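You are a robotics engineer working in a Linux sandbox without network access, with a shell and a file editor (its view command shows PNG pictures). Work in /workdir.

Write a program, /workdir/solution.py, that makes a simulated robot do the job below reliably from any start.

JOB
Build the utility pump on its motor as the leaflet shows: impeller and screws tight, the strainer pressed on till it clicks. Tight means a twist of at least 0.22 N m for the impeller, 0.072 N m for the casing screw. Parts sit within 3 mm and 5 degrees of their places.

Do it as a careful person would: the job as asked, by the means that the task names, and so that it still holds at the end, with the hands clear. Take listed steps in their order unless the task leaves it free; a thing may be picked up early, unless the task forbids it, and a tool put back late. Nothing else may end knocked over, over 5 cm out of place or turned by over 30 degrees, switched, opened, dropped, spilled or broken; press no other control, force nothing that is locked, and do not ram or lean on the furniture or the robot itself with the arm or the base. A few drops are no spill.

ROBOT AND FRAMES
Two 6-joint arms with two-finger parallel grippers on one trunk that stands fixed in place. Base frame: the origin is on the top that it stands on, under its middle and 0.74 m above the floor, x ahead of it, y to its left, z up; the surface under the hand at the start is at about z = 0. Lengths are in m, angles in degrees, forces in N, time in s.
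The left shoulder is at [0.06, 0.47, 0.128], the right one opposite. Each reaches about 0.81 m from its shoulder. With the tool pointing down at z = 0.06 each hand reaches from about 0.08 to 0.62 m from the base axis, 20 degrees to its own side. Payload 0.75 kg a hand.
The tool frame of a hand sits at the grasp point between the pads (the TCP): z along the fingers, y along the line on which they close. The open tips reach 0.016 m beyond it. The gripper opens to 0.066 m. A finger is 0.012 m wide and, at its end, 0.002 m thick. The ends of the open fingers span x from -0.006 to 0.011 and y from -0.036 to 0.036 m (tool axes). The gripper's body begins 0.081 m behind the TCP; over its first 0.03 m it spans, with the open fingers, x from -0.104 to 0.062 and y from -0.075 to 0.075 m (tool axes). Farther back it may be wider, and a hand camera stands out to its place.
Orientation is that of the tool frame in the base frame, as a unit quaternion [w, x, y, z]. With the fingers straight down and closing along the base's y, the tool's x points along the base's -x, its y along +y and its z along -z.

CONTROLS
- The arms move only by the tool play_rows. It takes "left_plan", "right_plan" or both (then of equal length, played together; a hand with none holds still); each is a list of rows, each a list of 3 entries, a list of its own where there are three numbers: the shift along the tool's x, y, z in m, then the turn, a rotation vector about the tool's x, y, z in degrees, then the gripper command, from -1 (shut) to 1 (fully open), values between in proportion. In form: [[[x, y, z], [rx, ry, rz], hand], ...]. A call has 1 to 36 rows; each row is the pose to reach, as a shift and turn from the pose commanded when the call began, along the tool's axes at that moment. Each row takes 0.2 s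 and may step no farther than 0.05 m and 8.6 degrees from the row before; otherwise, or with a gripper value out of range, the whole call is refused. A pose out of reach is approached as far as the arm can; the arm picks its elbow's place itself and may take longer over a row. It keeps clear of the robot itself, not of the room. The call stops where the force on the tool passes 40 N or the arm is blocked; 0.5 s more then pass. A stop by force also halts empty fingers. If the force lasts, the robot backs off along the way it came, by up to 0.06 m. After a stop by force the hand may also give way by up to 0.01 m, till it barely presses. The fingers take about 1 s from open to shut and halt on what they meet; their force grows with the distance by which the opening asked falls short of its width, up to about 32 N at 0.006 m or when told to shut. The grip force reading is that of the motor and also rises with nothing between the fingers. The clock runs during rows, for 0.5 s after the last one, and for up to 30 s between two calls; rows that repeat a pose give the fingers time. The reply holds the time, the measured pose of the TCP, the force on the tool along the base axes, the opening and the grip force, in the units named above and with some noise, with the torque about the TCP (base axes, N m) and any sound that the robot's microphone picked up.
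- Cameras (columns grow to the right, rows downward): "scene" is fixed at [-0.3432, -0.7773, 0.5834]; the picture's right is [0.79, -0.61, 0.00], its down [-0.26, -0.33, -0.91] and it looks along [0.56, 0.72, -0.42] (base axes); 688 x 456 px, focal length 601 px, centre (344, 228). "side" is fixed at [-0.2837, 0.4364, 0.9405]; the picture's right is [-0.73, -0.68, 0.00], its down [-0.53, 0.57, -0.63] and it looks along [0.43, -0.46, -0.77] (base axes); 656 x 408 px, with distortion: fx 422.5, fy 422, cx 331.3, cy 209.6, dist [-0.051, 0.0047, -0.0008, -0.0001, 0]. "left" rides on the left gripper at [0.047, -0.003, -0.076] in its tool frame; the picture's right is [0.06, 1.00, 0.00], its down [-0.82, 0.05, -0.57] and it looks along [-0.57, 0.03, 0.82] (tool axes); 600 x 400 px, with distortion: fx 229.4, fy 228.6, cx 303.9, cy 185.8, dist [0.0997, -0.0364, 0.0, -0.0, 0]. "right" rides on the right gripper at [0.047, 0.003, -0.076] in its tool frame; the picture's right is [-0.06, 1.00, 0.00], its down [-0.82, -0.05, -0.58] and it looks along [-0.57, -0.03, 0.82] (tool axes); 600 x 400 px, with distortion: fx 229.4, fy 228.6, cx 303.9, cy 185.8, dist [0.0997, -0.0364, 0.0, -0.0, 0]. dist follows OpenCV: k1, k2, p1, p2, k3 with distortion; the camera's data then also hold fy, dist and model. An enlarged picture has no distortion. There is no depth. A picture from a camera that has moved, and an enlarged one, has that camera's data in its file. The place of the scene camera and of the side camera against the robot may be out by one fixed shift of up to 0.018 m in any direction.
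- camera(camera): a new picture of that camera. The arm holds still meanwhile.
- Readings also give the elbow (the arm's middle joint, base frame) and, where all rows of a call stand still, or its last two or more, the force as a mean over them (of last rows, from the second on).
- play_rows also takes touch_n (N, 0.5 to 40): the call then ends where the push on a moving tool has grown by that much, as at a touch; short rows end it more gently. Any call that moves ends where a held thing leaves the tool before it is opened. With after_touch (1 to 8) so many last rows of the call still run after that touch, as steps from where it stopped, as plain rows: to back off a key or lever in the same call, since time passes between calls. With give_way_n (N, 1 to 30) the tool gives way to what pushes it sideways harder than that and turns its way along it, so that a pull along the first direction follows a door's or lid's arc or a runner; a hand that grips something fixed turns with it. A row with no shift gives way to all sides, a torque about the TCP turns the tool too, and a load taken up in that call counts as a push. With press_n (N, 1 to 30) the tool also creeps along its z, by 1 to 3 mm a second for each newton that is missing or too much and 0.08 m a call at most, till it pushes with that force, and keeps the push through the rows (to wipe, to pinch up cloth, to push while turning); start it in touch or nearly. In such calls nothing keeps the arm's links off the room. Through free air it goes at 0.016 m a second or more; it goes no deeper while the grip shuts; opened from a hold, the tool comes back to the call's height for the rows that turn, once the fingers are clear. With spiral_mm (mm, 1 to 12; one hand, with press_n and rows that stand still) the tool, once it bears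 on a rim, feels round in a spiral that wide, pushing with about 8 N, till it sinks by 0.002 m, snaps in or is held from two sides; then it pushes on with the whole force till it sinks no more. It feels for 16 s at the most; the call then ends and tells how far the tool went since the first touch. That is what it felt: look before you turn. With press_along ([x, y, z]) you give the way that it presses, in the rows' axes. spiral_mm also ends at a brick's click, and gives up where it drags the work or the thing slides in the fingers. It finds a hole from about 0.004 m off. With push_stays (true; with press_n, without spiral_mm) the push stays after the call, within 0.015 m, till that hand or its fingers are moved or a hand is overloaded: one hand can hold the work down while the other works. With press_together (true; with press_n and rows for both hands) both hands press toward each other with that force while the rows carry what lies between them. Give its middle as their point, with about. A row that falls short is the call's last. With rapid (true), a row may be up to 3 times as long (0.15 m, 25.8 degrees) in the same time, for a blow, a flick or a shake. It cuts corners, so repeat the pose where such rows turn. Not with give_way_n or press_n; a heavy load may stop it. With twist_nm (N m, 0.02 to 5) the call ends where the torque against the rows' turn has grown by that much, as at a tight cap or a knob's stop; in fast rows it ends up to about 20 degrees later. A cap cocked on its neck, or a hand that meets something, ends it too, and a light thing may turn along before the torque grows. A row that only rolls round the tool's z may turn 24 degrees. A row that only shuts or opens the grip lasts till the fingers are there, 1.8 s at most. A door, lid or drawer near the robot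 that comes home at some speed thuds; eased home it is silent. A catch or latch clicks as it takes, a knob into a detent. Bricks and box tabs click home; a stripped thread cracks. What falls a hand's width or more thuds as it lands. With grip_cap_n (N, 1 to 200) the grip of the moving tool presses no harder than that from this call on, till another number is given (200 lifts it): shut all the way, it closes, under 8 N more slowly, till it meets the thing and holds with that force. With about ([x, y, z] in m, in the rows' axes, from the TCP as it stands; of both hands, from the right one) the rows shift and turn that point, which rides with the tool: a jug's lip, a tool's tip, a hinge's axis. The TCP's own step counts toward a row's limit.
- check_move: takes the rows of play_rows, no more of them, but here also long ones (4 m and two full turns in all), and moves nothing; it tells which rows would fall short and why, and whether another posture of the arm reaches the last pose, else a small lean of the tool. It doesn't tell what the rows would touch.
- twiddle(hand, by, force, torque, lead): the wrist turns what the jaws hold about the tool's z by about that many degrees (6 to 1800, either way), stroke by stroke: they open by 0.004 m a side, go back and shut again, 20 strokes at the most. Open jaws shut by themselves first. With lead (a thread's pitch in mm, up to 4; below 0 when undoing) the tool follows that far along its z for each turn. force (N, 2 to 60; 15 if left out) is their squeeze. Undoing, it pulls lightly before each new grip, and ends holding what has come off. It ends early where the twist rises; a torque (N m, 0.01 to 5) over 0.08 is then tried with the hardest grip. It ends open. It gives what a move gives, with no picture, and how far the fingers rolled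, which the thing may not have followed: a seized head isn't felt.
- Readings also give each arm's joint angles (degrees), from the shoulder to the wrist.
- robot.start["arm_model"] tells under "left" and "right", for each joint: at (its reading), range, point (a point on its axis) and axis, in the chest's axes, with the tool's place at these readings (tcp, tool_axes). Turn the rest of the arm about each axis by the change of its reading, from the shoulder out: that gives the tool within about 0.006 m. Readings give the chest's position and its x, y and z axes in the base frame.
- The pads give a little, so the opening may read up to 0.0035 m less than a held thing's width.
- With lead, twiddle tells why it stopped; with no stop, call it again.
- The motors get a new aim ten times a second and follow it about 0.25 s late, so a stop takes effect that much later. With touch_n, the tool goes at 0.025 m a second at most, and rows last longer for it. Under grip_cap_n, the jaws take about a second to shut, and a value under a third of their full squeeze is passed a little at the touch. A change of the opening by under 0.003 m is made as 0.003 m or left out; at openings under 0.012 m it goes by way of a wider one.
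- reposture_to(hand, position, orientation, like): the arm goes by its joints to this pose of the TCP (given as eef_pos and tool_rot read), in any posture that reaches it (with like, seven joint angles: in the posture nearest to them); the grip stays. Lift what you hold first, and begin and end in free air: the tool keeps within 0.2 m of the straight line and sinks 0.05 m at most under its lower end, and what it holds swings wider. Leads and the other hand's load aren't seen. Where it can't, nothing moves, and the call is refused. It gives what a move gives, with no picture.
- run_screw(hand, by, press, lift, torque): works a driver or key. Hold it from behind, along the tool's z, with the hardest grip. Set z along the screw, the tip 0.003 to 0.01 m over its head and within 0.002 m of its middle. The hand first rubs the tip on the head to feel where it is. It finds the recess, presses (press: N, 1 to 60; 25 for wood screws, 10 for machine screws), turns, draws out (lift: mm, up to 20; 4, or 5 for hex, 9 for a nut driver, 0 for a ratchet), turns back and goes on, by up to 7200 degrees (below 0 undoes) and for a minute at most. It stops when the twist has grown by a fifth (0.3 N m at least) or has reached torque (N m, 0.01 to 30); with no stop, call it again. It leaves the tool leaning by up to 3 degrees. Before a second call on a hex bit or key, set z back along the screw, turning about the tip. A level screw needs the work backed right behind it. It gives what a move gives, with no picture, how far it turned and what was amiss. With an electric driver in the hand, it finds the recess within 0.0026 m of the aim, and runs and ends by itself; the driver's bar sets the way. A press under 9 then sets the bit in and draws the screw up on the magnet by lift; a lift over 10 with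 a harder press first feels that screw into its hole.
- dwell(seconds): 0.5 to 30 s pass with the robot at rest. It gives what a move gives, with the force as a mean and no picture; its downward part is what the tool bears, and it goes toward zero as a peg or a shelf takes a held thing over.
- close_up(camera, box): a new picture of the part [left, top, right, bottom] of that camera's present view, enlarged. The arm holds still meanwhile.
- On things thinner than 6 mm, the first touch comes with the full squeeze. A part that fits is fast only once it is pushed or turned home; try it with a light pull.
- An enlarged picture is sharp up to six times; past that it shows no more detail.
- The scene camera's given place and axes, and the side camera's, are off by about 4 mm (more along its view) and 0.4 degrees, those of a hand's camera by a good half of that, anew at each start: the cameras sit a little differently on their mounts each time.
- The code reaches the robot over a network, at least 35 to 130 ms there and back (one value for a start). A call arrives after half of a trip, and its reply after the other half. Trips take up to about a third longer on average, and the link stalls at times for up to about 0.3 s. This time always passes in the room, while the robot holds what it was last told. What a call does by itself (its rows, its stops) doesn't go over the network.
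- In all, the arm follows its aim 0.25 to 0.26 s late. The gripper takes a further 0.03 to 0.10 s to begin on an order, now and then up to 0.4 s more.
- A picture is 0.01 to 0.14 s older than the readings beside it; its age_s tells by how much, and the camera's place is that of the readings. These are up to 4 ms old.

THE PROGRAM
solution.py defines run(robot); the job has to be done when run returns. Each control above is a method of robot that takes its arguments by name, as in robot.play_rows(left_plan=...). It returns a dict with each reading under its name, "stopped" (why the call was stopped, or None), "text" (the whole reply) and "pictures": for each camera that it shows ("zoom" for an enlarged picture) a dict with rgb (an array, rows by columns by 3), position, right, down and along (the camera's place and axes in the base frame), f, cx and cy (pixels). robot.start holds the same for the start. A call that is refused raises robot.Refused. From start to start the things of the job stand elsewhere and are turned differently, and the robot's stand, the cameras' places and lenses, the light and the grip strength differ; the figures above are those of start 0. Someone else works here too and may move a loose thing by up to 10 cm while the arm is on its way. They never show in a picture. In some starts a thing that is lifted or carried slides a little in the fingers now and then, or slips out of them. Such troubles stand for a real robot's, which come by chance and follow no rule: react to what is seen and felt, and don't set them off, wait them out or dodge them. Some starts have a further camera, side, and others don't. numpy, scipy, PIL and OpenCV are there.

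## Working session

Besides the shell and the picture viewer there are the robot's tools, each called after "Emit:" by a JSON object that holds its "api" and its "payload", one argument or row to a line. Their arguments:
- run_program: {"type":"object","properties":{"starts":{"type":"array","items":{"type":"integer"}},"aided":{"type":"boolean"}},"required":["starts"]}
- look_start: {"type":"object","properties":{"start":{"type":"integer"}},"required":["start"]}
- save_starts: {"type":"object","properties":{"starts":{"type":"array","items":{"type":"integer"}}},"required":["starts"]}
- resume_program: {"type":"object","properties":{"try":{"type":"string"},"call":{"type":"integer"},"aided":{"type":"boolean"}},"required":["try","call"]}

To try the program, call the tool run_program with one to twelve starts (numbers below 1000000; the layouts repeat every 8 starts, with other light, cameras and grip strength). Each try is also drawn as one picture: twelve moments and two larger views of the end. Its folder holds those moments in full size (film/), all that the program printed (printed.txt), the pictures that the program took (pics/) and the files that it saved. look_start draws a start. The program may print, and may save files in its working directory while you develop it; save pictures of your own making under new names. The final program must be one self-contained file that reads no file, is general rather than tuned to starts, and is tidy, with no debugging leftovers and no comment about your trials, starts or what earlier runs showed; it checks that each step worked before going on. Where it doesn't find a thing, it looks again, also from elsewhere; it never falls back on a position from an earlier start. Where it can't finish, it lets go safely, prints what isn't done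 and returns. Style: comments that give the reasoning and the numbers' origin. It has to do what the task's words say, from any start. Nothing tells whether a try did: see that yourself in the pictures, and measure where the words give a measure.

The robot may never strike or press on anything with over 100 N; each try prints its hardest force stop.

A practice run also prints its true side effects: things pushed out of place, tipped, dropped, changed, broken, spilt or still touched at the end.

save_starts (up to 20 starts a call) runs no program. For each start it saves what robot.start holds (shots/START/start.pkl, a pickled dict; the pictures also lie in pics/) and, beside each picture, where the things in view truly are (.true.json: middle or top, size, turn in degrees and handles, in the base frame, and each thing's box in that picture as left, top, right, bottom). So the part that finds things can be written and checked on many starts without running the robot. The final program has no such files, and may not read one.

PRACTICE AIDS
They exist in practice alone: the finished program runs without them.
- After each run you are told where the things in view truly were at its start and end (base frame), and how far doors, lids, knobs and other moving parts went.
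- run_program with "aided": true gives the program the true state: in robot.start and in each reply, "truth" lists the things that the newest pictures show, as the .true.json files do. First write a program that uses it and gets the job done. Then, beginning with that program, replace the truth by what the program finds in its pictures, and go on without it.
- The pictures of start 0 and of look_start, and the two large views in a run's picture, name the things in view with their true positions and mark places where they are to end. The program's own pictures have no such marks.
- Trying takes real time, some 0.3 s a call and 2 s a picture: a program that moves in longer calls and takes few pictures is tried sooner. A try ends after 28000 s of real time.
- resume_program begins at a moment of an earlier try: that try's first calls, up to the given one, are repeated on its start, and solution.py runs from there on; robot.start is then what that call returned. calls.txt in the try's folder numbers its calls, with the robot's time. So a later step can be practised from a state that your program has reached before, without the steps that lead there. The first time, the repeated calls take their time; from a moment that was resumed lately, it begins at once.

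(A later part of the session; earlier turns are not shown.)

```bash
cd /workdir; cat src/c_arm.py
```

```text
from b_vision import *  # BUILD-DROP


class Trouble(Exception):
    """A step has not worked, in a way that the caller may be able to put right."""


# ---------------------------------------------------------------------------------------
# Kinematics and calibration
# ---------------------------------------------------------------------------------------

LIVE = [0, 1, 3, 4, 5, 6]  # an arm lists seven joints, but the third has no range
OPENING = 66 * MM
# The next three were measured by comparing the joints' aims with their readings.
FRICTION = np.radians([0.3, 1.2, 0.75, 0.3, 0.4, 0.6])  # how far an aim moves before its joint turns back
SAG = np.radians([0, -3.1, 0, 0, 0, 0])  # per metre that the hand is out from the shoulder
GIVE = np.radians([0.75, 0.185, 0.185, 1.5, 1.5, 1.5])  # per N m
RUN_UP = np.radians([0.9, 1.3, 0.9, 0.7, 1.1, 1.0])  # a little over each joint's friction band
ROLL = np.eye(6)[5]
TIPS = 16 * MM  # how far the finger tips reach beyond the TCP


def hand_pose(position, heading, lean=0.0):
    """Fingers down, leaning forward toward `heading`, which is the way the camera looks."""
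    down = np.diag([-1.0, 1.0, -1.0]) @ spin([0, -np.radians(lean), 0])
    return pose(turn_z(heading)[:3, :3] @ down, position)


class Chain:
    """An arm's kinematics, from the robot's own model. Joint angles are in radians."""

    def __init__(self, start, name):
        model = start["arm_model"][name]
        chest = pose(np.array(start["chest axes"]).T, start["chest position"])
        self.rest = np.radians(model["at"])[LIVE]
        self.limits = np.radians(model["range"])[LIVE]
        self.points = carry(chest, np.array(model["point"])[LIVE])
        self.axes = unit(np.array(model["axis"])[LIVE] @ chest[:3, :3].T)
        axes = Rotation.from_matrix(np.array(model["tool_axes"]).T).as_matrix()
        self.tool = chest @ pose(axes, model["tcp"])
        self.shoulder = self.points[1]

    def walk(self, joints):
        """The tool's pose, and how each joint moves it along and about its own axes."""
        frame, points, axes = np.eye(4), [], []
        for point, axis, angle in zip(self.points, self.axes, joints - self.rest):
            points.append(carry(frame, point))
            axes.append(frame[:3, :3] @ axis)
            turn = spin(axis * angle)
            frame = frame @ pose(turn, point - turn @ point)
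        frame = frame @ self.tool
        sweeps = np.cross(axes, frame[:3, 3] - np.array(points))
        return frame, np.vstack([(sweeps @ frame[:3, :3]).T, (axes @ frame[:3, :3]).T])

    def forward(self, joints):
        return self.walk(joints)[0]

    def solve(self, goal, joints=None):
        """Joint angles for a pose, near the given ones or else elbow up; None if too far."""
        if joints is None:
            swung = bearing(goal[:3, 3] - self.shoulder) - bearing(self.tool[:3, 3] - self.shoulder)
            joints = self.rest + np.radians([wrap(swung) * self.axes[0, 2], 0, 0, 0, 0, 0])
            frame, moves = self.walk(joints)
            joints[5] += np.radians(bearing(goal[:3, 0] @ frame[:3, :3])) * moves[5, 5]
            joints[5] = wrap(joints[5], 2 * np.pi)
        for _ in range(20):
            frame, moves = self.walk(joints)
            miss = gap(frame, goal)
            if np.abs(miss).max() < 1e-6:
                return joints
            step = np.linalg.solve(moves.T @ moves + 1e-6 * np.eye(6), moves.T @ miss)
            joints = joints + step * min(1, 0.4 / np.abs(step).max())
        return None

    def room(self, joints):
        """Degrees left to the nearest joint limit. The elbow is straight at 11 degrees.
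        Near there its friction reads as a force that stops the arm, so 28 counts as its limit."""
        if joints is None:
            return -180.0
        left = np.degrees(np.r_[joints - self.limits[:, 0], self.limits[:, 1] - joints])
        return float(min(left.min(), np.degrees(joints[2]) - 28))


class Calibration:
    """A Kalman filter for what the readings leave out.

    Each arm has 18 errors: its base (6), its joints' zeros (6) and its camera's mount (6).
    The last four values are the motor's place and turn. The motor is fixed and upright, so
    every picture of it is a measurement, and both arms come to share one frame.
    """

    def __init__(self):
        # The spreads are those that the robot's description gives for these errors.
        arm = np.r_[[4 * MM] * 3, np.radians([0.5] * 3), np.radians([1, 1.5, 1.5, 3, 3, 4]),
                    2 * MM, 2 * MM, 4 * MM, np.radians([0.3] * 3)]
        self.values = np.zeros(40)
        self.doubt = np.diag(np.r_[arm, arm, 1.0, 1.0, 1e-6, 1.0] ** 2)

    def motor(self, values=None):
        x, y, z, turn = (self.values if values is None else values)[36:]
        return pose(spin(UP * turn), (x, y, z))

    def place_motor(self, place):
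        self.values[36:] = *place[:3, 3], np.radians(bearing(place[:3, 0]))
        self.doubt[36:], self.doubt[:, 36:] = 0, 0
        self.doubt[36:, 36:] = np.diag([0.02, 0.02, 1e-6, 0.1]) ** 2

    def loosen(self, first, degrees):
        """Lets an arm's joint zeros drift, as they do with posture and load."""
        joints = np.arange(first + 6, first + 12)
        self.doubt[joints, joints] += np.radians(degrees) ** 2

    def update(self, predict, seen, first, floor):
        """Takes in a fit that `predict(values)` should have foreseen, unless it is so far
        off that it must be a false one. `floor` is the error that no fit gets below."""
        noise = np.linalg.inv(seen.weight) + np.diag(floor ** 2)
        values = self.values
        for _ in range(3):
            foreseen = predict(values)
            slopes = np.zeros((6, 40))
            for index in (*range(first, first + 18), 36, 37, 39):
                slopes[:, index] = gap(foreseen, predict(values + 1e-5 * np.eye(40)[index])) / 1e-5
            surprise = gap(foreseen, seen.place) + slopes @ (values - self.values)
            scatter = np.linalg.inv(slopes @ self.doubt @ slopes.T + noise)
            gain = self.doubt @ slopes.T @ scatter
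            values = self.values + gain @ surprise
        log("calibration", first, "surprise %.1f" % (surprise @ scatter @ surprise), surprise[:3] / MM, np.degrees(surprise[3:]))  # BUILD-DROP
        if surprise @ scatter @ surprise > 60:
            return False
        self.values, self.doubt = values, self.doubt - gain @ slopes @ self.doubt
        return True


# ---------------------------------------------------------------------------------------
# An arm with its hand and camera
# ---------------------------------------------------------------------------------------

def finger_shape(opening):
    """The edges of both fingers near their tips, as triangulated from the hand cameras."""
    edges = np.array([[(8.8, 0, 16), (-0.8, -0.15, 15.7)],
                      [(-1.6, 0, 14.7), (-19.6, 5.0, -33.6)],
                      [(8.7, 1.9, 15), (13.5, 14.05, -10.6)]]) + (0, opening / MM / 2, 0)
    return Shape(lines=np.r_[edges, edges * (1, -1, 1)])


# What a finger hides from its own camera (mm, y from the pad), drawn a little too large.
FINGER_COVER = np.array([(9, 0, 16), (-1, 0, 16), (-27, 7, -55), (-60, 20, -90), (-60, 200, -90),
                         (15.5, 200, -20), (15.5, 18.5, -20), (9, 2, 16)])


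class Arm:
    """Poses given to an arm are true ones; it turns them into what its readings would be."""

    def __init__(self, robot, name, calibration):
        self.robot, self.name, self.calibration = robot, name, calibration
        self.side, self.first = (1, 0) if name == "left" else (-1, 18)  # its first value in the calibration
        self.chain = Chain(robot.start, name)
        self.lens = robot.start["pictures"][name]
        self.given_mount = inverse(self.chain.tool) @ Picture(self.lens).frame
        self.grip, self.clicked = 1.0, False
        self.load = None
        self.note(robot.start)
        # The robot doesn't tell where it aims, so that is kept here, in joint angles.
        # It is only a guess (`adrift`) at the start and after a stop.
        self.aim, self.adrift = self.joints.copy(), True
        self.trim = np.zeros(6)  # what landings have shown to be missing from lead()
        self.clockwise = ROLL * np.sign(self.chain.walk(self.joints)[1][5, 5])  # the arms are mirrored

    # ----- where it is

    def note(self, reply):
        self.reply, self.pictured = reply, None
        w, x, y, z = reply[self.name + "_tool_rot"]
        read = pose(Rotation.from_quat([x, y, z, w]).as_matrix(), reply[self.name + "_eef_pos"])
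        listed = np.radians(reply[self.name + "_joint angles"])[LIVE]
        solved = self.chain.solve(read, listed)  # finer than the listed 0.1 degrees
        self.joints = listed if solved is None else solved
        self.opening = reply[self.name + "_grip_width"]
        self.force = np.array(reply.get(self.name + "_mean force", reply[self.name + "_ft_force"]))
        self.twist = float(-np.array(reply[self.name + "_torque"]) @ read[:3, 2])  # against a clockwise turn
        self.torque = np.array(reply[self.name + "_torque"])  # BUILD-DROP

    def errors(self, values=None):
        own = (self.calibration.values if values is None else values)[self.first:self.first + 18]
        base = nudge(shift(*self.chain.shoulder), own[:6]) @ shift(*-self.chain.shoulder)
        return base, own[6:12], nudge(self.given_mount, own[12:])

    def tool_at(self, joints, values=None):
        base, zeros, _ = self.errors(values)
        return base @ self.chain.forward(joints + zeros)

    def camera_at(self, joints, values=None):
        return self.tool_at(joints, values) @ self.errors(values)[2]

    @property
    def tool(self):
        return self.tool_at(self.joints)

    @property
    def mount(self):
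        return self.errors()[2]

    def joints_for(self, goal, near=None):
        base, zeros, _ = self.errors()
        solved = self.chain.solve(inverse(base) @ goal, None if near is None else near + zeros)
        return None if solved is None else solved - zeros

    def room(self, goal):
        return self.chain.room(self.joints_for(goal))

    def inward(self, place):
        return unit((self.chain.shoulder - place[:3, 3]) * (1, 1, 0))

    def outward(self, point):
        """The heading from the shoulder to a point, at which the wrist isn't rolled."""
        return bearing(point - self.chain.shoulder)

    def within_reach(self, goal):
        """A waypoint, drawn in toward the shoulder as far as the arm needs."""
        for drawn in np.arange(0, 0.2, 0.01):
            nearer = shift(*self.inward(goal) * drawn) @ goal
            if self.room(nearer) > 3:
                return nearer
        return goal

    # ----- what to aim at

    def shifting(self, joints, step):
        """The joints' change that shifts the tool by a step, to first order."""
        frame, moves = self.chain.walk(joints + self.errors()[1])
        return np.linalg.solve(moves, np.r_[step @ frame[:3, :3], 0, 0, 0])

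    def run_up(self, joints):
        """The last of each joint's way in a landing: 12 mm down, and enough to take up its friction."""
        sinking = self.shifting(joints, -12 * MM * UP)
        return np.where(sinking < np.radians(-0.1), -1, 1) * np.maximum(np.abs(sinking), RUN_UP)

    def lead(self, joints, moving=None):
        """How far the aim has to be ahead of the joints, against their sag and, if they are
        `moving` by a step (as in a landing, if none is given), their friction."""
        moving = self.run_up(joints) if moving is None else moving
        out = np.linalg.norm((self.chain.forward(joints)[:3, 3] - self.chain.shoulder)[:2])
        return self.trim + SAG * out + FRICTION / 2 * np.clip(moving / np.radians(0.25), -1, 1)

    def strain(self, joints, force, point):
        """How much farther it has to be ahead for a point of the hand to exert a force."""
        frame, moves = self.chain.walk(joints + self.errors()[1])
        own = force @ frame[:3, :3]
        return GIVE * (moves.T @ np.r_[own, np.cross(point, own)])

    # ----- moving

    def rows(self, aims, grip):
        start = self.chain.forward(self.aim)
        rows, last = [], np.zeros(3)
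        for aim in aims:
            step = gap(start, self.chain.forward(aim))
            turn = np.degrees(step[3:])
            if np.linalg.norm(turn - last) > 180:  # past half a turn, a rotation vector flips over
                turn = turn - 360 * unit(turn)
            rows.append([step[:3].tolist(), turn.tolist(), grip])
            last = turn
        return rows

    def play(self, aims, opening=None, **options):
        """Runs through a list of aims, with more rows put in wherever a step is too long.
        Tells whether it got to the end without a stop."""
        if opening is not None:
            self.grip = float(np.clip(2 * opening / OPENING - 1, -1, 1))
        path, last = [], self.aim
        for aim in aims:
            step = gap(self.chain.forward(last), self.chain.forward(aim))
            most = 23.5 if np.array_equal(aim[:5], last[:5]) else 7.8  # a pure roll may be faster
            count = int(max(np.linalg.norm(step[:3]) / 0.042, np.degrees(np.linalg.norm(step[3:])) / most)) + 1
            path += [last + (aim - last) * (i + 1) / count for i in range(count)]
            last = aim
        for first in range(0, len(path), 36):
            piece = path[first:first + 36]
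            try:
                self.note(self.robot.play_rows(**{self.name + "_plan": self.rows(piece, self.grip)}, **options))
            except self.robot.Refused as refusal:
                raise Trouble(f"a move of the {self.name} arm was refused: {refusal}")
            self.aim = piece[-1]
            self.clicked = self.clicked or "click" in self.reply["text"]
            self.adrift = self.adrift or "out of reach" in self.reply["text"]
            keep_move(self, piece)  # BUILD-DROP
            if self.reply["stopped"] or np.abs(self.aim - self.joints).max() > np.radians(8):
                log("STOPPED", np.degrees(self.aim - self.joints), self.force)  # BUILD-DROP
                # After a stop, or a pose that it could not reach, the robot aims where it is.
                self.aim, self.adrift = self.joints.copy(), True
                return False
        return True

    def must_play(self, aims, opening=None):
        if not self.play(aims, opening):
            raise Trouble(f"the {self.name} arm was stopped on its way")

    def anchor(self):
        """Sets the robot's aim to a known one that holds the hand where it is."""
        self.trim = np.zeros(6)
        aim = self.joints + self.lead(self.joints, 0.0)
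        place = self.chain.forward(aim)
        x, y, z, w = Rotation.from_matrix(place[:3, :3]).as_quat()
        try:
            self.note(self.robot.reposture_to(
                hand=self.name, position=place[:3, 3].tolist(), orientation=[w, x, y, z],
                like=list(self.reply[self.name + "_joint angles"])))
        except self.robot.Refused:
            log("anchor refused")  # BUILD-DROP
            return  # landings will trim the difference away
        self.aim, self.adrift = (self.joints.copy(), True) if self.reply["stopped"] else (aim, False)

    def would_reach(self, path):
        """Asks the robot whether it would meet itself, or its mast, along a path."""
        picked = path[::-1][::len(path) // 36 + 1][::-1]
        rows = self.rows([joints + self.lead(joints, 0.0) for joints in picked], self.grip)
        try:
            return "fall short" not in self.robot.check_move(**{self.name + "_plan": rows})["text"]
        except self.robot.Refused:
            return False

    def line(self, goal, start):
        """Joint angles along the straight way to a pose, or None if that leaves the reach."""
        end = self.joints_for(goal)
        if self.chain.room(end) < 0:
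            return None
        origin, path = self.tool_at(start)[:3, 3], []
        count = int(max(np.linalg.norm(goal[:3, 3] - origin) / 0.036, np.degrees(abs(end - start)[5]) / 14,
                        np.degrees(np.linalg.norm(gap(self.tool_at(start), goal)[3:])) / 7)) + 1
        for share in np.arange(1, count + 1) / count:
            between = start + (end - start) * share
            here = pose(self.tool_at(between)[:3, :3], origin + (goal[:3, 3] - origin) * share)
            path.append(self.joints_for(here, between))
            if self.chain.room(path[-1]) < min(-4, self.chain.room(start) - 2):
                return None
        return path

    def follow(self, path, opening=None):
        """Goes through a list of joint angles, to within some millimetres."""
        steps = np.diff([self.joints] + path, axis=0)
        aims = [joints + self.lead(joints, step) for joints, step in zip(path, steps)]
        self.must_play(aims + aims[-1:], opening)

    def land(self, goal, point=(0, 0, 0), within=0.5 * MM):
        """Brings a point of the hand over its place in `goal` despite the joints' friction.

        Friction holds each joint up to 0.6 degrees short of its aim, but alike each time
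        if it comes from the same side. So the hand comes in from above, the way it will go
        on, and does so again with the aim moved by what it missed.
        """
        joints = self.joints_for(goal)
        if self.chain.room(joints) < 0:
            raise Trouble(f"the {self.name} arm can't reach {goal[:3, 3].round(2)}")
        run_up = self.run_up(joints)
        # The robot re-solves its joints only for a change of about 1 mm; a roll forces it to.
        roll = ROLL * np.radians(3)
        for attempt in range(6):
            aim = joints + self.lead(joints)
            self.must_play([aim - run_up * a - roll * b for a, b in
                            ((1, 1), (1, 1), (0.35, 0.75), (0.17, 0.5), (0.06, 0.25), (0, 0))])
            miss = carry(self.tool, point) - carry(goal, point)
            turn = np.degrees(np.linalg.norm(gap(goal, self.tool)[3:]))
            log("  land", miss / MM, "%.2f" % turn, np.degrees(self.trim), self.force)  # BUILD-DROP
            if np.hypot(*miss[:2]) < within * (1 + 0.15 * attempt) and abs(miss[2]) < max(1.5 * MM, within) and turn < 0.8:
                return
            self.trim = self.trim + (joints - self.joints) * (1.0 if np.linalg.norm(miss) > 1.5 * MM else 0.6)
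            if np.abs(self.trim).max() > np.radians(3.5):  # more than sag and friction explain
                self.adrift = True
                raise Trouble(f"something holds the {self.name} hand back")

    def sink(self, depth, pace=3 * MM, **options):
        """Moves the aim straight down (or up) from where it is."""
        count = int(abs(depth) / pace) + 1
        aims = [self.aim]
        for _ in range(count):
            aims.append(aims[-1] + self.shifting(self.joints + aims[-1] - self.aim, -UP * depth / count))
        return self.play(aims[1:], **options)

    def sink_to(self, height, point=(0, 0, 0)):
        """Lowers a point of the hand to a height, step by step, and tells how far it stays
        short. The arm gives 1 mm per newton, so a hand that lags by 4 mm has met something."""
        expected = carry(self.tool, point)[2]
        for _ in range(12):
            left = carry(self.tool, point)[2] - height
            if left < 0.7 * MM or left + height - expected > 4 * MM:
                break
            step = left if left < 3 * MM else min(left - 1.5 * MM, 11 * MM)
            expected -= step
            if not self.sink(step, 4 * MM):
                break
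        return carry(self.tool, point)[2] - height

    def rise(self, height, pace=12 * MM):
        """Goes straight up, as far as it can. The first row takes off any strain and takes
        up the joints' friction; left to itself, the hand would swerve by some 5 mm."""
        path = [self.joints]
        count = int(height / pace) + 1
        for _ in range(count):
            step = self.shifting(path[-1], UP * height / count)
            if self.chain.room(path[-1] + step) < min(0, self.chain.room(path[-1])):
                # At the end of its reach the hand can only rise by coming in as well.
                step = self.shifting(path[-1], (UP + self.inward(self.tool)) * height / count)
            path.append(path[-1] + step)
        return self.play([joints + self.lead(joints, self.shifting(joints, 10 * MM * UP)) for joints in path])

    def glide(self, aim, rows, **options):
        """Changes the aim evenly over some rows, and gives the joints time to follow."""
        return self.play([self.aim + (aim - self.aim) * min(1, (i + 1) / rows) for i in range(rows + 1)], **options)

    def centre(self, target, point, within):
        """Edges a point of the hand to a target, where there is no room for a landing."""
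        for _ in range(5):
            miss = target - carry(self.tool, point)
            if np.all(np.abs(miss) < within):
                break
            aim = self.aim + self.shifting(self.joints, miss)
            self.must_play([aim + ROLL * np.radians(3.5), aim, aim])

    @property
    def rolled(self):
        """How far the wrist is turned clockwise, as seen from above."""
        return float(np.degrees(self.aim @ self.clockwise))

    def roll_to(self, degrees, pace=23.0, opening=None, **options):
        """Rolls the wrist, by `pace` degrees a row, after the fingers have moved."""
        turn = self.clockwise * np.radians(degrees - self.rolled)
        count = int(abs(degrees - self.rolled) / pace) + 1
        shares = np.arange(1 if opening is None else 0, count + 1) / count
        return self.play([self.aim + turn * share for share in shares], opening, **options)

    def open_to(self, opening):
        self.play([self.aim] * 2, opening)

    def shut(self, force=200):
        self.play([self.aim] * 2, 0.0, grip_cap_n=force)

    def hold_still(self):
        """After a fast move the arm swings for another 0.3 s."""
        self.play([self.aim])

    # ----- looking

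    def view(self, target, distance, heading, lean):
        """The hand's pose from which the camera sees a point past the finger tips: these
        are 8 degrees from the camera's axis, and the point is put at 17."""
        result = hand_pose((0, 0, 0), heading, lean)
        sight = result[:3, :3] @ self.mount[:3, :3] @ spin([np.radians(17), 0, 0])[:, 2]
        result[:3, 3] = target - sight * distance - result[:3, :3] @ self.mount[:3, 3]
        return result

    def snap(self, target=None, size=None):
        """An enlarged picture that takes in `size` metres round a point, or the whole view."""
        height, width = np.shape(self.lens["rgb"])[:2]
        box = [0, 0, width, height]
        if target is not None:
            here = carry(inverse(self.camera_at(self.joints)), target)
            flat = here[:2] / max(here[2], 0.02)
            k1, k2 = self.lens.get("dist", (0, 0))[:2]
            bent = flat * (1 + k1 * min(flat @ flat, 2) + k2 * min(flat @ flat, 2) ** 2)
            half = np.array([1.5, 1]) * np.clip(self.lens["f"] * size / 2 / max(here[2], 0.02), height / 12, height / 2)
            middle = np.clip((self.lens["cx"], self.lens["cy"]) + self.lens["f"] * bent, half, (width, height) - half)
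            box = np.rint(np.r_[middle - half, middle + half]).astype(int).tolist()
        picture = Picture(self.robot.close_up(camera=self.name, box=box)["pictures"]["zoom"])
        given = picture.frame @ inverse(self.given_mount)
        if self.pictured is not None:  # a joint may have slipped on since the last picture
            self.joints = self.joints + np.linalg.solve(self.chain.walk(self.joints)[1], gap(self.pictured, given))
        self.pictured, picture.frame = given, self.camera_at(self.joints)
        picture.joints = self.joints  # BUILD-DROP
        self.mask_fingers(picture)
        keep_picture(self, picture)  # BUILD-DROP
        return picture

    def mask_fingers(self, picture):
        picture.masked[:] = 0
        for side in (1, -1):
            corners = (FINGER_COVER * MM + (0, self.opening / 2, 0)) * (1, side, 1)
            pixels = picture.pixel(carry(inverse(self.mount), corners))
            cv2.fillPoly(picture.masked, [np.rint(pixels).astype(np.int32)], 1)
        margin = 2 * int(2 + picture.f / 200) + 1
        picture.masked = cv2.dilate(picture.masked, np.ones((margin, margin), np.uint8))
```

```bash
cd /workdir; cat src/e_cell.py; cat src/a_geom.py
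```

```text
from d_parts import *  # BUILD-DROP


# ---------------------------------------------------------------------------------------
# The work place: what is where, and how to get about in it
# ---------------------------------------------------------------------------------------

BENCH_LOW, BENCH_HIGH = (-0.22, -0.62), (0.5, 0.62)  # a little more than the arms reach
# An outline in the right place has 0.5 to 0.9 of its length on edges, a wrong one under 0.3.
FAIR, SURE = 0.35, 0.5


class NoWay(Trouble):
    """An arm has not moved, as it would not have got there."""


def upright(place):
    return shift(*place[:3, 3]) @ turn_z(bearing(place[:3, 0]))


def apart(place, other):
    return float(np.linalg.norm((place - other)[:2, 3]))


def hand_points(opening):
    """Points on the hand's hull in the tool's frame. The body is the box that the robot's
    description gives; the fingers are (z, least x, most x, y beyond the pad)."""
    points = [(x, side * (opening / MM / 2 + y), z) for side in (1, -1)
              for z, low, high, out in ((16, -1, 9, 2), (-10, -11, 14, 14), (-30, -19, 17, 38), (-55, -25, 20, 42))
              for x in (low, high) for y in (0, out)]
    points += [(x, y, z) for x in np.linspace(-104, 62, 9) for y in np.linspace(-75, 75, 9) for z in (-81, -130)]
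    return np.array(points) * MM


def candidates(overhead, part, keep=3):
    """Where a picture, turned to look straight down, has the part's outline and colour."""
    eye, height = overhead.frame[:3, 3], part.rests + part.top
    guesses = [inverse(overhead.frame) @ shift(*eye[:2], height) @ turn_z(turn) for turn in part.turns]
    found = []
    for value, guess, ray in slide_search(overhead, part.outline, guesses, np.inf, keep=12):
        place = overhead.frame @ pose(guess[:3, :3], ray * (eye[2] - height)) @ shift(z=-part.top)
        if value > 0.12 and part.looks_right(overhead, place):
            if all(apart(place, other) > part.radius for other in found):
                found.append(place)
    return found[:keep]


def fit_motor(picture, guess):
    """Fits the motor from a poor guess: first its round body, then the turn of its ears."""
    seen = locate(picture, MOTOR_BODY, nearer_and_farther(picture, guess, 0.08), 0.04, leeway(20, 20, 5), level=False)
    return locate(picture, MOTOR.shape, [best_turn(picture, MOTOR.key, seen.place)], 0, leeway(20, 20, 5, 3))


class Cell:
    """Only one arm works at a time; the other is parked at its side of the bench."""

    def __init__(self, robot):
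        self.calibration = Calibration()
        self.arms = [Arm(robot, name, self.calibration) for name in ("left", "right")]
        self.places = {}  # where each thing on the bench was last seen
        self.misses = []  # (part, place) where a close look showed nothing of it
        self.built = []  # (part, its pose in the motor's frame)

    @property
    def motor(self):
        return self.calibration.motor()

    # ----- getting about

    def obstacles(self, without=()):
        """What stands on the bench, as upright boxes with round corners:
        (place, half its length and width, the corners' radius, its top)."""
        rows = []
        for part, place in self.places.items():
            if part is MOTOR:
                # The jig's plate and blocks, the flange with its spigot, the shaft and the ears.
                rows += [(self.motor, (0.086, 0.091), 0, 0.014), (self.motor, 0, 0.076, 0.055),
                         (self.motor, 0, MOTOR.radius, 0.11), (self.motor, 0, 0.02, MOTOR.rests + MOTOR.height)]
                rows += [(self.motor @ shift(*ear * MM), 0, 0.009, MOTOR.rests) for ear in EARS]
                rows += [(self.motor, 0, built.bulk, MOTOR.rests + at[2, 3] + built.height) for built, at in self.built]
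            elif part is HOLDER and part not in without:
                rows += [(place, (0.063, 0.02), 0, part.height), (place, (0.04, 0), 0.01, SCREW.rests + SCREW.height)]
            elif part not in without:
                rows.append((place, 0, part.bulk, part.rests + part.height))
        return rows

    def clearance(self, arm, poses, opening=None, without=()):
        """The least distance from the hand and its load to anything on the bench."""
        points = hand_points(arm.opening if opening is None else opening)
        if arm.load:
            foot = [polar(arm.load.part.bulk, degrees) for degrees in range(0, 360, 20)]
            points = np.r_[points, carry(arm.load.held, foot + [np.zeros(3)])]
        points, least = np.concatenate([carry(place, points) for place in poses]), 1.0
        for place, half, radius, top in self.obstacles(without):
            beyond = np.maximum(np.abs(carry(inverse(upright(place)), points)[:, :2]) - half, 0)
            least = min(least, np.maximum(np.linalg.norm(beyond, axis=1) - radius, points[:, 2] - top).min())
        return least

    def route(self, arm, goal, below):
        """The lowest way to a pose, straight or up, across and down, that keeps 15 mm from
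        everything (or as much as its ends do). The robot must not meet itself on it, nor on
        a way `below` its end."""
        start = arm.tool
        first, last = (min(self.clearance(arm, [end]) - 2 * MM, 15 * MM) for end in (start, goal))

        def lifted(end, height):
            return arm.within_reach(shift(z=max(0, height - end[2, 3])) @ end)

        def ways():
            yield [(goal, max(first, last))]
            for height in np.arange(min(start[2, 3], goal[2, 3]) + 0.02, 0.33, 0.025):
                yield [(lifted(start, height), first), (lifted(goal, height), 15 * MM), (goal, last)]
            # The mast stands at the origin, so a detour ahead of it may be the only way.
            for ahead in (0.16, 0.24):
                corner = arm.within_reach(pose(goal[:3, :3], (ahead, (start[1, 3] + goal[1, 3]) / 2, 0.24)))
                yield [(lifted(start, 0.24), first), (corner, 15 * MM), (lifted(goal, 0.24), 15 * MM), (goal, last)]

        clear, toward_mast = 0, unit(goal[:3, 3] * (-1, -1, 0)) * 12 * MM  # a landing swerves that much
        for way in ways():
            path = [arm.joints]
            for corner, needed in way:
                leg = arm.line(corner, path[-1])
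                if leg is None or self.clearance(arm, [arm.tool_at(joints) for joints in leg]) < needed:
                    break
                path += leg
            else:
                clear += 1  # low ways that differ by a little would all meet the robot alike
                onward = [path[-1]]
                for step in (-UP * below, -UP * below + toward_mast, toward_mast):
                    onward += arm.line(shift(*step) @ goal, onward[-1]) or []
                if (clear % 3 == 1 or len(way) > 3) and arm.would_reach(path[1:] + onward):
                    return path[1:]
        return None

    def go(self, arm, goals, opening=None, below=0.0):
        """Goes to the first of several poses that it can get to."""
        if arm.adrift:
            arm.anchor()
        for goal in goals:
            if arm.room(goal) > 1 and self.clearance(arm, [goal], opening) > 4 * MM:
                path = self.route(arm, goal, below)
                if path:
                    return arm.follow(path, opening)
        raise NoWay(f"the {arm.name} arm finds no clear way")

    def park(self, arm):
        """Out of the other arm's way, and higher than anything on the bench."""
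        spot = hand_pose((0.26, 0.42 * arm.side, 0.28), 0)
        if apart(arm.tool, spot) > 0.03 or arm.tool[2, 3] < 0.25:
            self.go(arm, [spot])

    def travel(self, arm, goals, opening=None, below=0.0):
        for other in self.arms:
            if other is not arm:
                self.park(other)
        self.go(arm, goals, opening, below)

    def look_at(self, arm, point, distance, turn=0.0, lean=0.0):
        """Takes the open hand to where its camera has a clear view of a point."""
        heading = arm.outward(point) + turn
        self.travel(arm, [arm.view(point, distance, heading, lean + more) for more in (0, 10, 20, 30)], OPENING)

    def nearest_first(self, place):
        return sorted(self.arms, key=lambda arm: apart(place, shift(*arm.chain.shoulder)))

    # ----- calibrating

    def read_fingers(self, arm):
        """Measures how the camera sits on the hand from where the finger tips show."""
        picture = arm.snap(carry(arm.tool, (0, 0, 5 * MM)), 0.065)
        picture.masked[:] = 0
        seen = locate(picture, finger_shape(arm.opening), nearer_and_farther(picture, arm.tool, 0.1),
                      8 * MM, leeway(4, 4, 0.3, 0.3), level=False)
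        seen.place = inverse(picture.frame) @ seen.place
        floor = np.r_[[0.3 * MM] * 3, np.radians([1.0] * 3)]
        return seen.score > SURE and self.calibration.update(
            lambda values: inverse(arm.errors(values)[2]), seen, arm.first, floor)

    def screens(self, arm):
        """What may hide other things from a hand's camera: the parts built on, and its load."""
        built = [(part.shape, self.motor @ place) for part, place in self.built]
        return built + ([(arm.load.part.shape, arm.tool @ arm.load.held)] if arm.load else [])

    def take_in(self, arm, picture, seen):
        """Corrects the calibration by a fit of the motor, if enough of that shows."""
        if seen.score < 0.4 or seen.count < 100:
            return False
        seen.place = inverse(picture.frame) @ seen.place
        self.calibration.loosen(arm.first, 0.05)
        return self.calibration.update(
            lambda values: inverse(arm.camera_at(arm.joints, values)) @ self.calibration.motor(values),
            seen, arm.first, np.r_[[0.15 * MM] * 3, np.radians([0.35, 0.35, 0.15])])

    def read_motor(self, arm):
        """Keeps the calibration true in the posture that an arm has at the motor."""
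        picture = arm.snap(self.motor[:3, 3], 0.125)
        return self.take_in(arm, picture, locate(picture, MOTOR.shape, [self.motor], 8 * MM, leeway(4, 4, 1, 1.5),
                                                 self.screens(arm), level=False))

    def find_motor(self, arm):
        """Looks along the middle of the bench until the motor shows with all its ears."""
        for x, y in ((0.16, 0.05), (0.24, 0.1), (0.14, -0.06), (0.14, 0.18), (0.28, -0.04)):
            target = np.array([x, y, MOTOR.rests])
            self.look_at(arm, target, 0.29)
            for rough in candidates(arm.snap().overhead(1 * MM, BENCH_LOW, BENCH_HIGH), MOTOR, 2):
                if apart(rough, shift(*target)) > 0.2:
                    continue
                self.look_at(arm, rough[:3, 3], 0.28)
                seen = fit_motor(arm.snap(rough[:3, 3], 0.17), rough)
                if seen.score > 0.45:
                    self.calibration.place_motor(shift(z=MOTOR.rests - seen.place[2, 3]) @ seen.place)
                    self.places[MOTOR] = self.motor
                    return
        raise Trouble("the motor is nowhere to be seen")

    def calibrate(self, arm):
        """Views the motor from postures unlike enough to tell the joints' errors apart.

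        One false fit at the outset would make the true ones after it look false. If
        several are turned down, it therefore starts afresh, with the views that follow.
        """
        views = ((0.26, 0, 0), (0.24, -60, 0), (0.2, -30, 20), (0.24, 0, 30), (0.2, 30, 20),
                 (0.24, 60, 0), (0.18, 0, 5), (0.24, 30, 0), (0.24, -30, 0), (0.28, 0, 15))
        outset = self.calibration.values.copy(), self.calibration.doubt.copy()
        good, bad = 0, 0
        for distance, turn, lean in views * 3:
            try:
                self.look_at(arm, self.motor[:3, 3], distance, turn, lean)
            except NoWay:
                continue
            if good < 3:
                picture = arm.snap(self.motor[:3, 3], 0.16)
                taken = self.take_in(arm, picture, fit_motor(picture, self.motor))
            else:
                taken = self.read_motor(arm)
            good, bad = good + taken, bad + (not taken)
            if good == 7:
                log(arm.name, "errors", self.calibration.values[arm.first:arm.first + 18] * np.r_[[1e3] * 3, [57.3] * 9, [1e3] * 3, [57.3] * 3], "motor", self.calibration.values[36:] * [1e3, 1e3, 1e3, 57.3])  # BUILD-DROP
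                return
            if bad > max(good, 1):
                log("calibration starts afresh")  # BUILD-DROP
                self.calibration.values, self.calibration.doubt = (each.copy() for each in outset)
                good, bad = 0, 0
        raise Trouble(f"the {arm.name} hand's camera can't make out the motor")

    # ----- finding the parts

    def identify(self, arm, part, rough):
        """Fits a part in a close picture of a rough place; the wrong colour halves its score."""
        picture = arm.snap(carry(rough, UP * part.middle), part.size + 0.03)
        guesses = [rough @ turn_z(turn) for turn in part.turns]
        if part is GASKET:  # someone may have moved it from its rails to the bench
            guesses.append(shift(z=-part.rests) @ rough)
        screens = [(part.stands_in.shape, shift(*rough[:2, 3]))] if part.stands_in else []
        spread = leeway(5, 3, 1.5 if part.stands_in else 0.5, 4)
        seen = locate(picture, part.shape, guesses, 0.02, spread, screens)
        if part.key:
            seen = locate(picture, part.shape, [best_turn(picture, part.key, seen.place)], 0, spread)
        seen.score *= 1.0 if part.looks_right(picture, seen.place) else 0.5
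        log("identify", part.name, "%.2f" % seen.score, seen.count, seen.place[:3, 3] / MM, "%.0f" % bearing(seen.place[:3, 0]))  # BUILD-DROP
        return seen

    def viewpoints(self, near):
        """Hand poses to search from. The fingers leave a strip clear in the picture, 0.17 m
        deep on the bench, so the hands look inward from steps of a little less than that."""
        if near is not None:
            for distance, turn in ((0.32, 0), (0.3, 60), (0.3, -60)):
                arm = self.nearest_first(near)[0]
                heading = arm.outward(near[:3, 3]) + turn
                yield arm, [arm.view(near[:3, 3], distance, heading, lean) for lean in (0, 15, 30)]
        for strips in (((0.17, 0.1), (0.17, 0.24), (0.2, 0.38), (0.25, 0.5)),
                       ((0.26, 0.44), (0.24, 0.31), (0.1, 0.17), (0.26, 0.03), (0.27, 0.6))):
            for arm in self.arms:
                for x, y in strips:
                    yield arm, [hand_pose((x, y * arm.side, z), -90 * arm.side, lean)
                                for z, lean in ((0.29, 0), (0.26, 0), (0.29, 15))]

    def search(self, parts, near=None):
        """Looks over the bench, first `near` a place, till it is sure of each part. Larger
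        parts should come first, as smaller ones can be mistaken for a piece of them."""
        scores = dict.fromkeys(parts, FAIR)
        for arm, goals in self.viewpoints(near):
            wanted = [part for part in parts if scores[part] < SURE]
            if not wanted:
                break
            try:
                self.travel(arm, goals, OPENING)
            except NoWay:
                continue
            overhead = arm.snap().overhead(1 * MM, BENCH_LOW, BENCH_HIGH)
            for part in wanted:
                for rough in candidates(overhead, part):
                    if scores[part] >= SURE or any(apart(rough, place) < min(other.radius, 0.03) + part.radius
                                                   for other, place in self.places.items()
                                                   if other not in (part, part.stands_in, SCREW)):
                        continue
                    seen = self.identify(arm, part, rough)
                    seen.score -= 0.15 * sum(apart(seen.place, place) < 0.02 for missed, place in self.misses if missed is part)
                    if seen.score > scores[part]:
                        scores[part], self.places[part] = seen.score, seen.place
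import cv2
import numpy as np
from scipy.spatial.transform import Rotation

MM = 0.001
UP = np.array([0.0, 0.0, 1.0])


# ---------------------------------------------------------------------------------------
# Poses are 4 x 4 matrices, lengths are in m and angles in degrees unless said otherwise.
# ---------------------------------------------------------------------------------------

def pose(rotation=None, position=(0, 0, 0)):
    result = np.eye(4)
    if rotation is not None:
        result[:3, :3] = rotation
    result[:3, 3] = position
    return result


def shift(x=0.0, y=0.0, z=0.0):
    return pose(None, (x, y, z))


def spin(vector):
    """The rotation matrix of a rotation vector in radians."""
    return cv2.Rodrigues(np.asarray(vector, float))[0]


def spin_vector(rotation):
    return Rotation.from_matrix(rotation).as_rotvec()


def turn_z(degrees):
    return pose(spin(UP * np.radians(degrees)))


def inverse(frame):
    return pose(frame[:3, :3].T, -frame[:3, :3].T @ frame[:3, 3])


def carry(frame, points):
    return np.asarray(points) @ frame[:3, :3].T + frame[:3, 3]


def nudge(frame, step):
    """The frame shifted by step[:3] and turned by step[3:] (radians), in its own axes."""
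    return frame @ pose(spin(step[3:]), step[:3])


def gap(frame, other):
    """The step with which nudge() takes frame to other."""
    between = inverse(frame) @ other
    return np.r_[between[:3, 3], spin_vector(between[:3, :3])]


def unit(vector):
    return vector / np.linalg.norm(vector, axis=-1, keepdims=True)


def wrap(degrees, period=360.0):
    return (degrees + period / 2) % period - period / 2


def bearing(vector):
    return float(np.degrees(np.arctan2(vector[1], vector[0])))


def angle_between(a, b):
    return float(np.degrees(np.arctan2(np.linalg.norm(np.cross(a, b)), np.dot(a, b))))


def swing(a, b):
    """The smallest rotation that takes direction a to direction b."""
    axis = np.cross(a, b)
    return spin(axis / max(np.linalg.norm(axis), 1e-12) * np.radians(angle_between(a, b)))


def polar(radius, degrees, z=0.0):
    angle = np.radians(degrees)
    return np.array([radius * np.cos(angle), radius * np.sin(angle), z])
```

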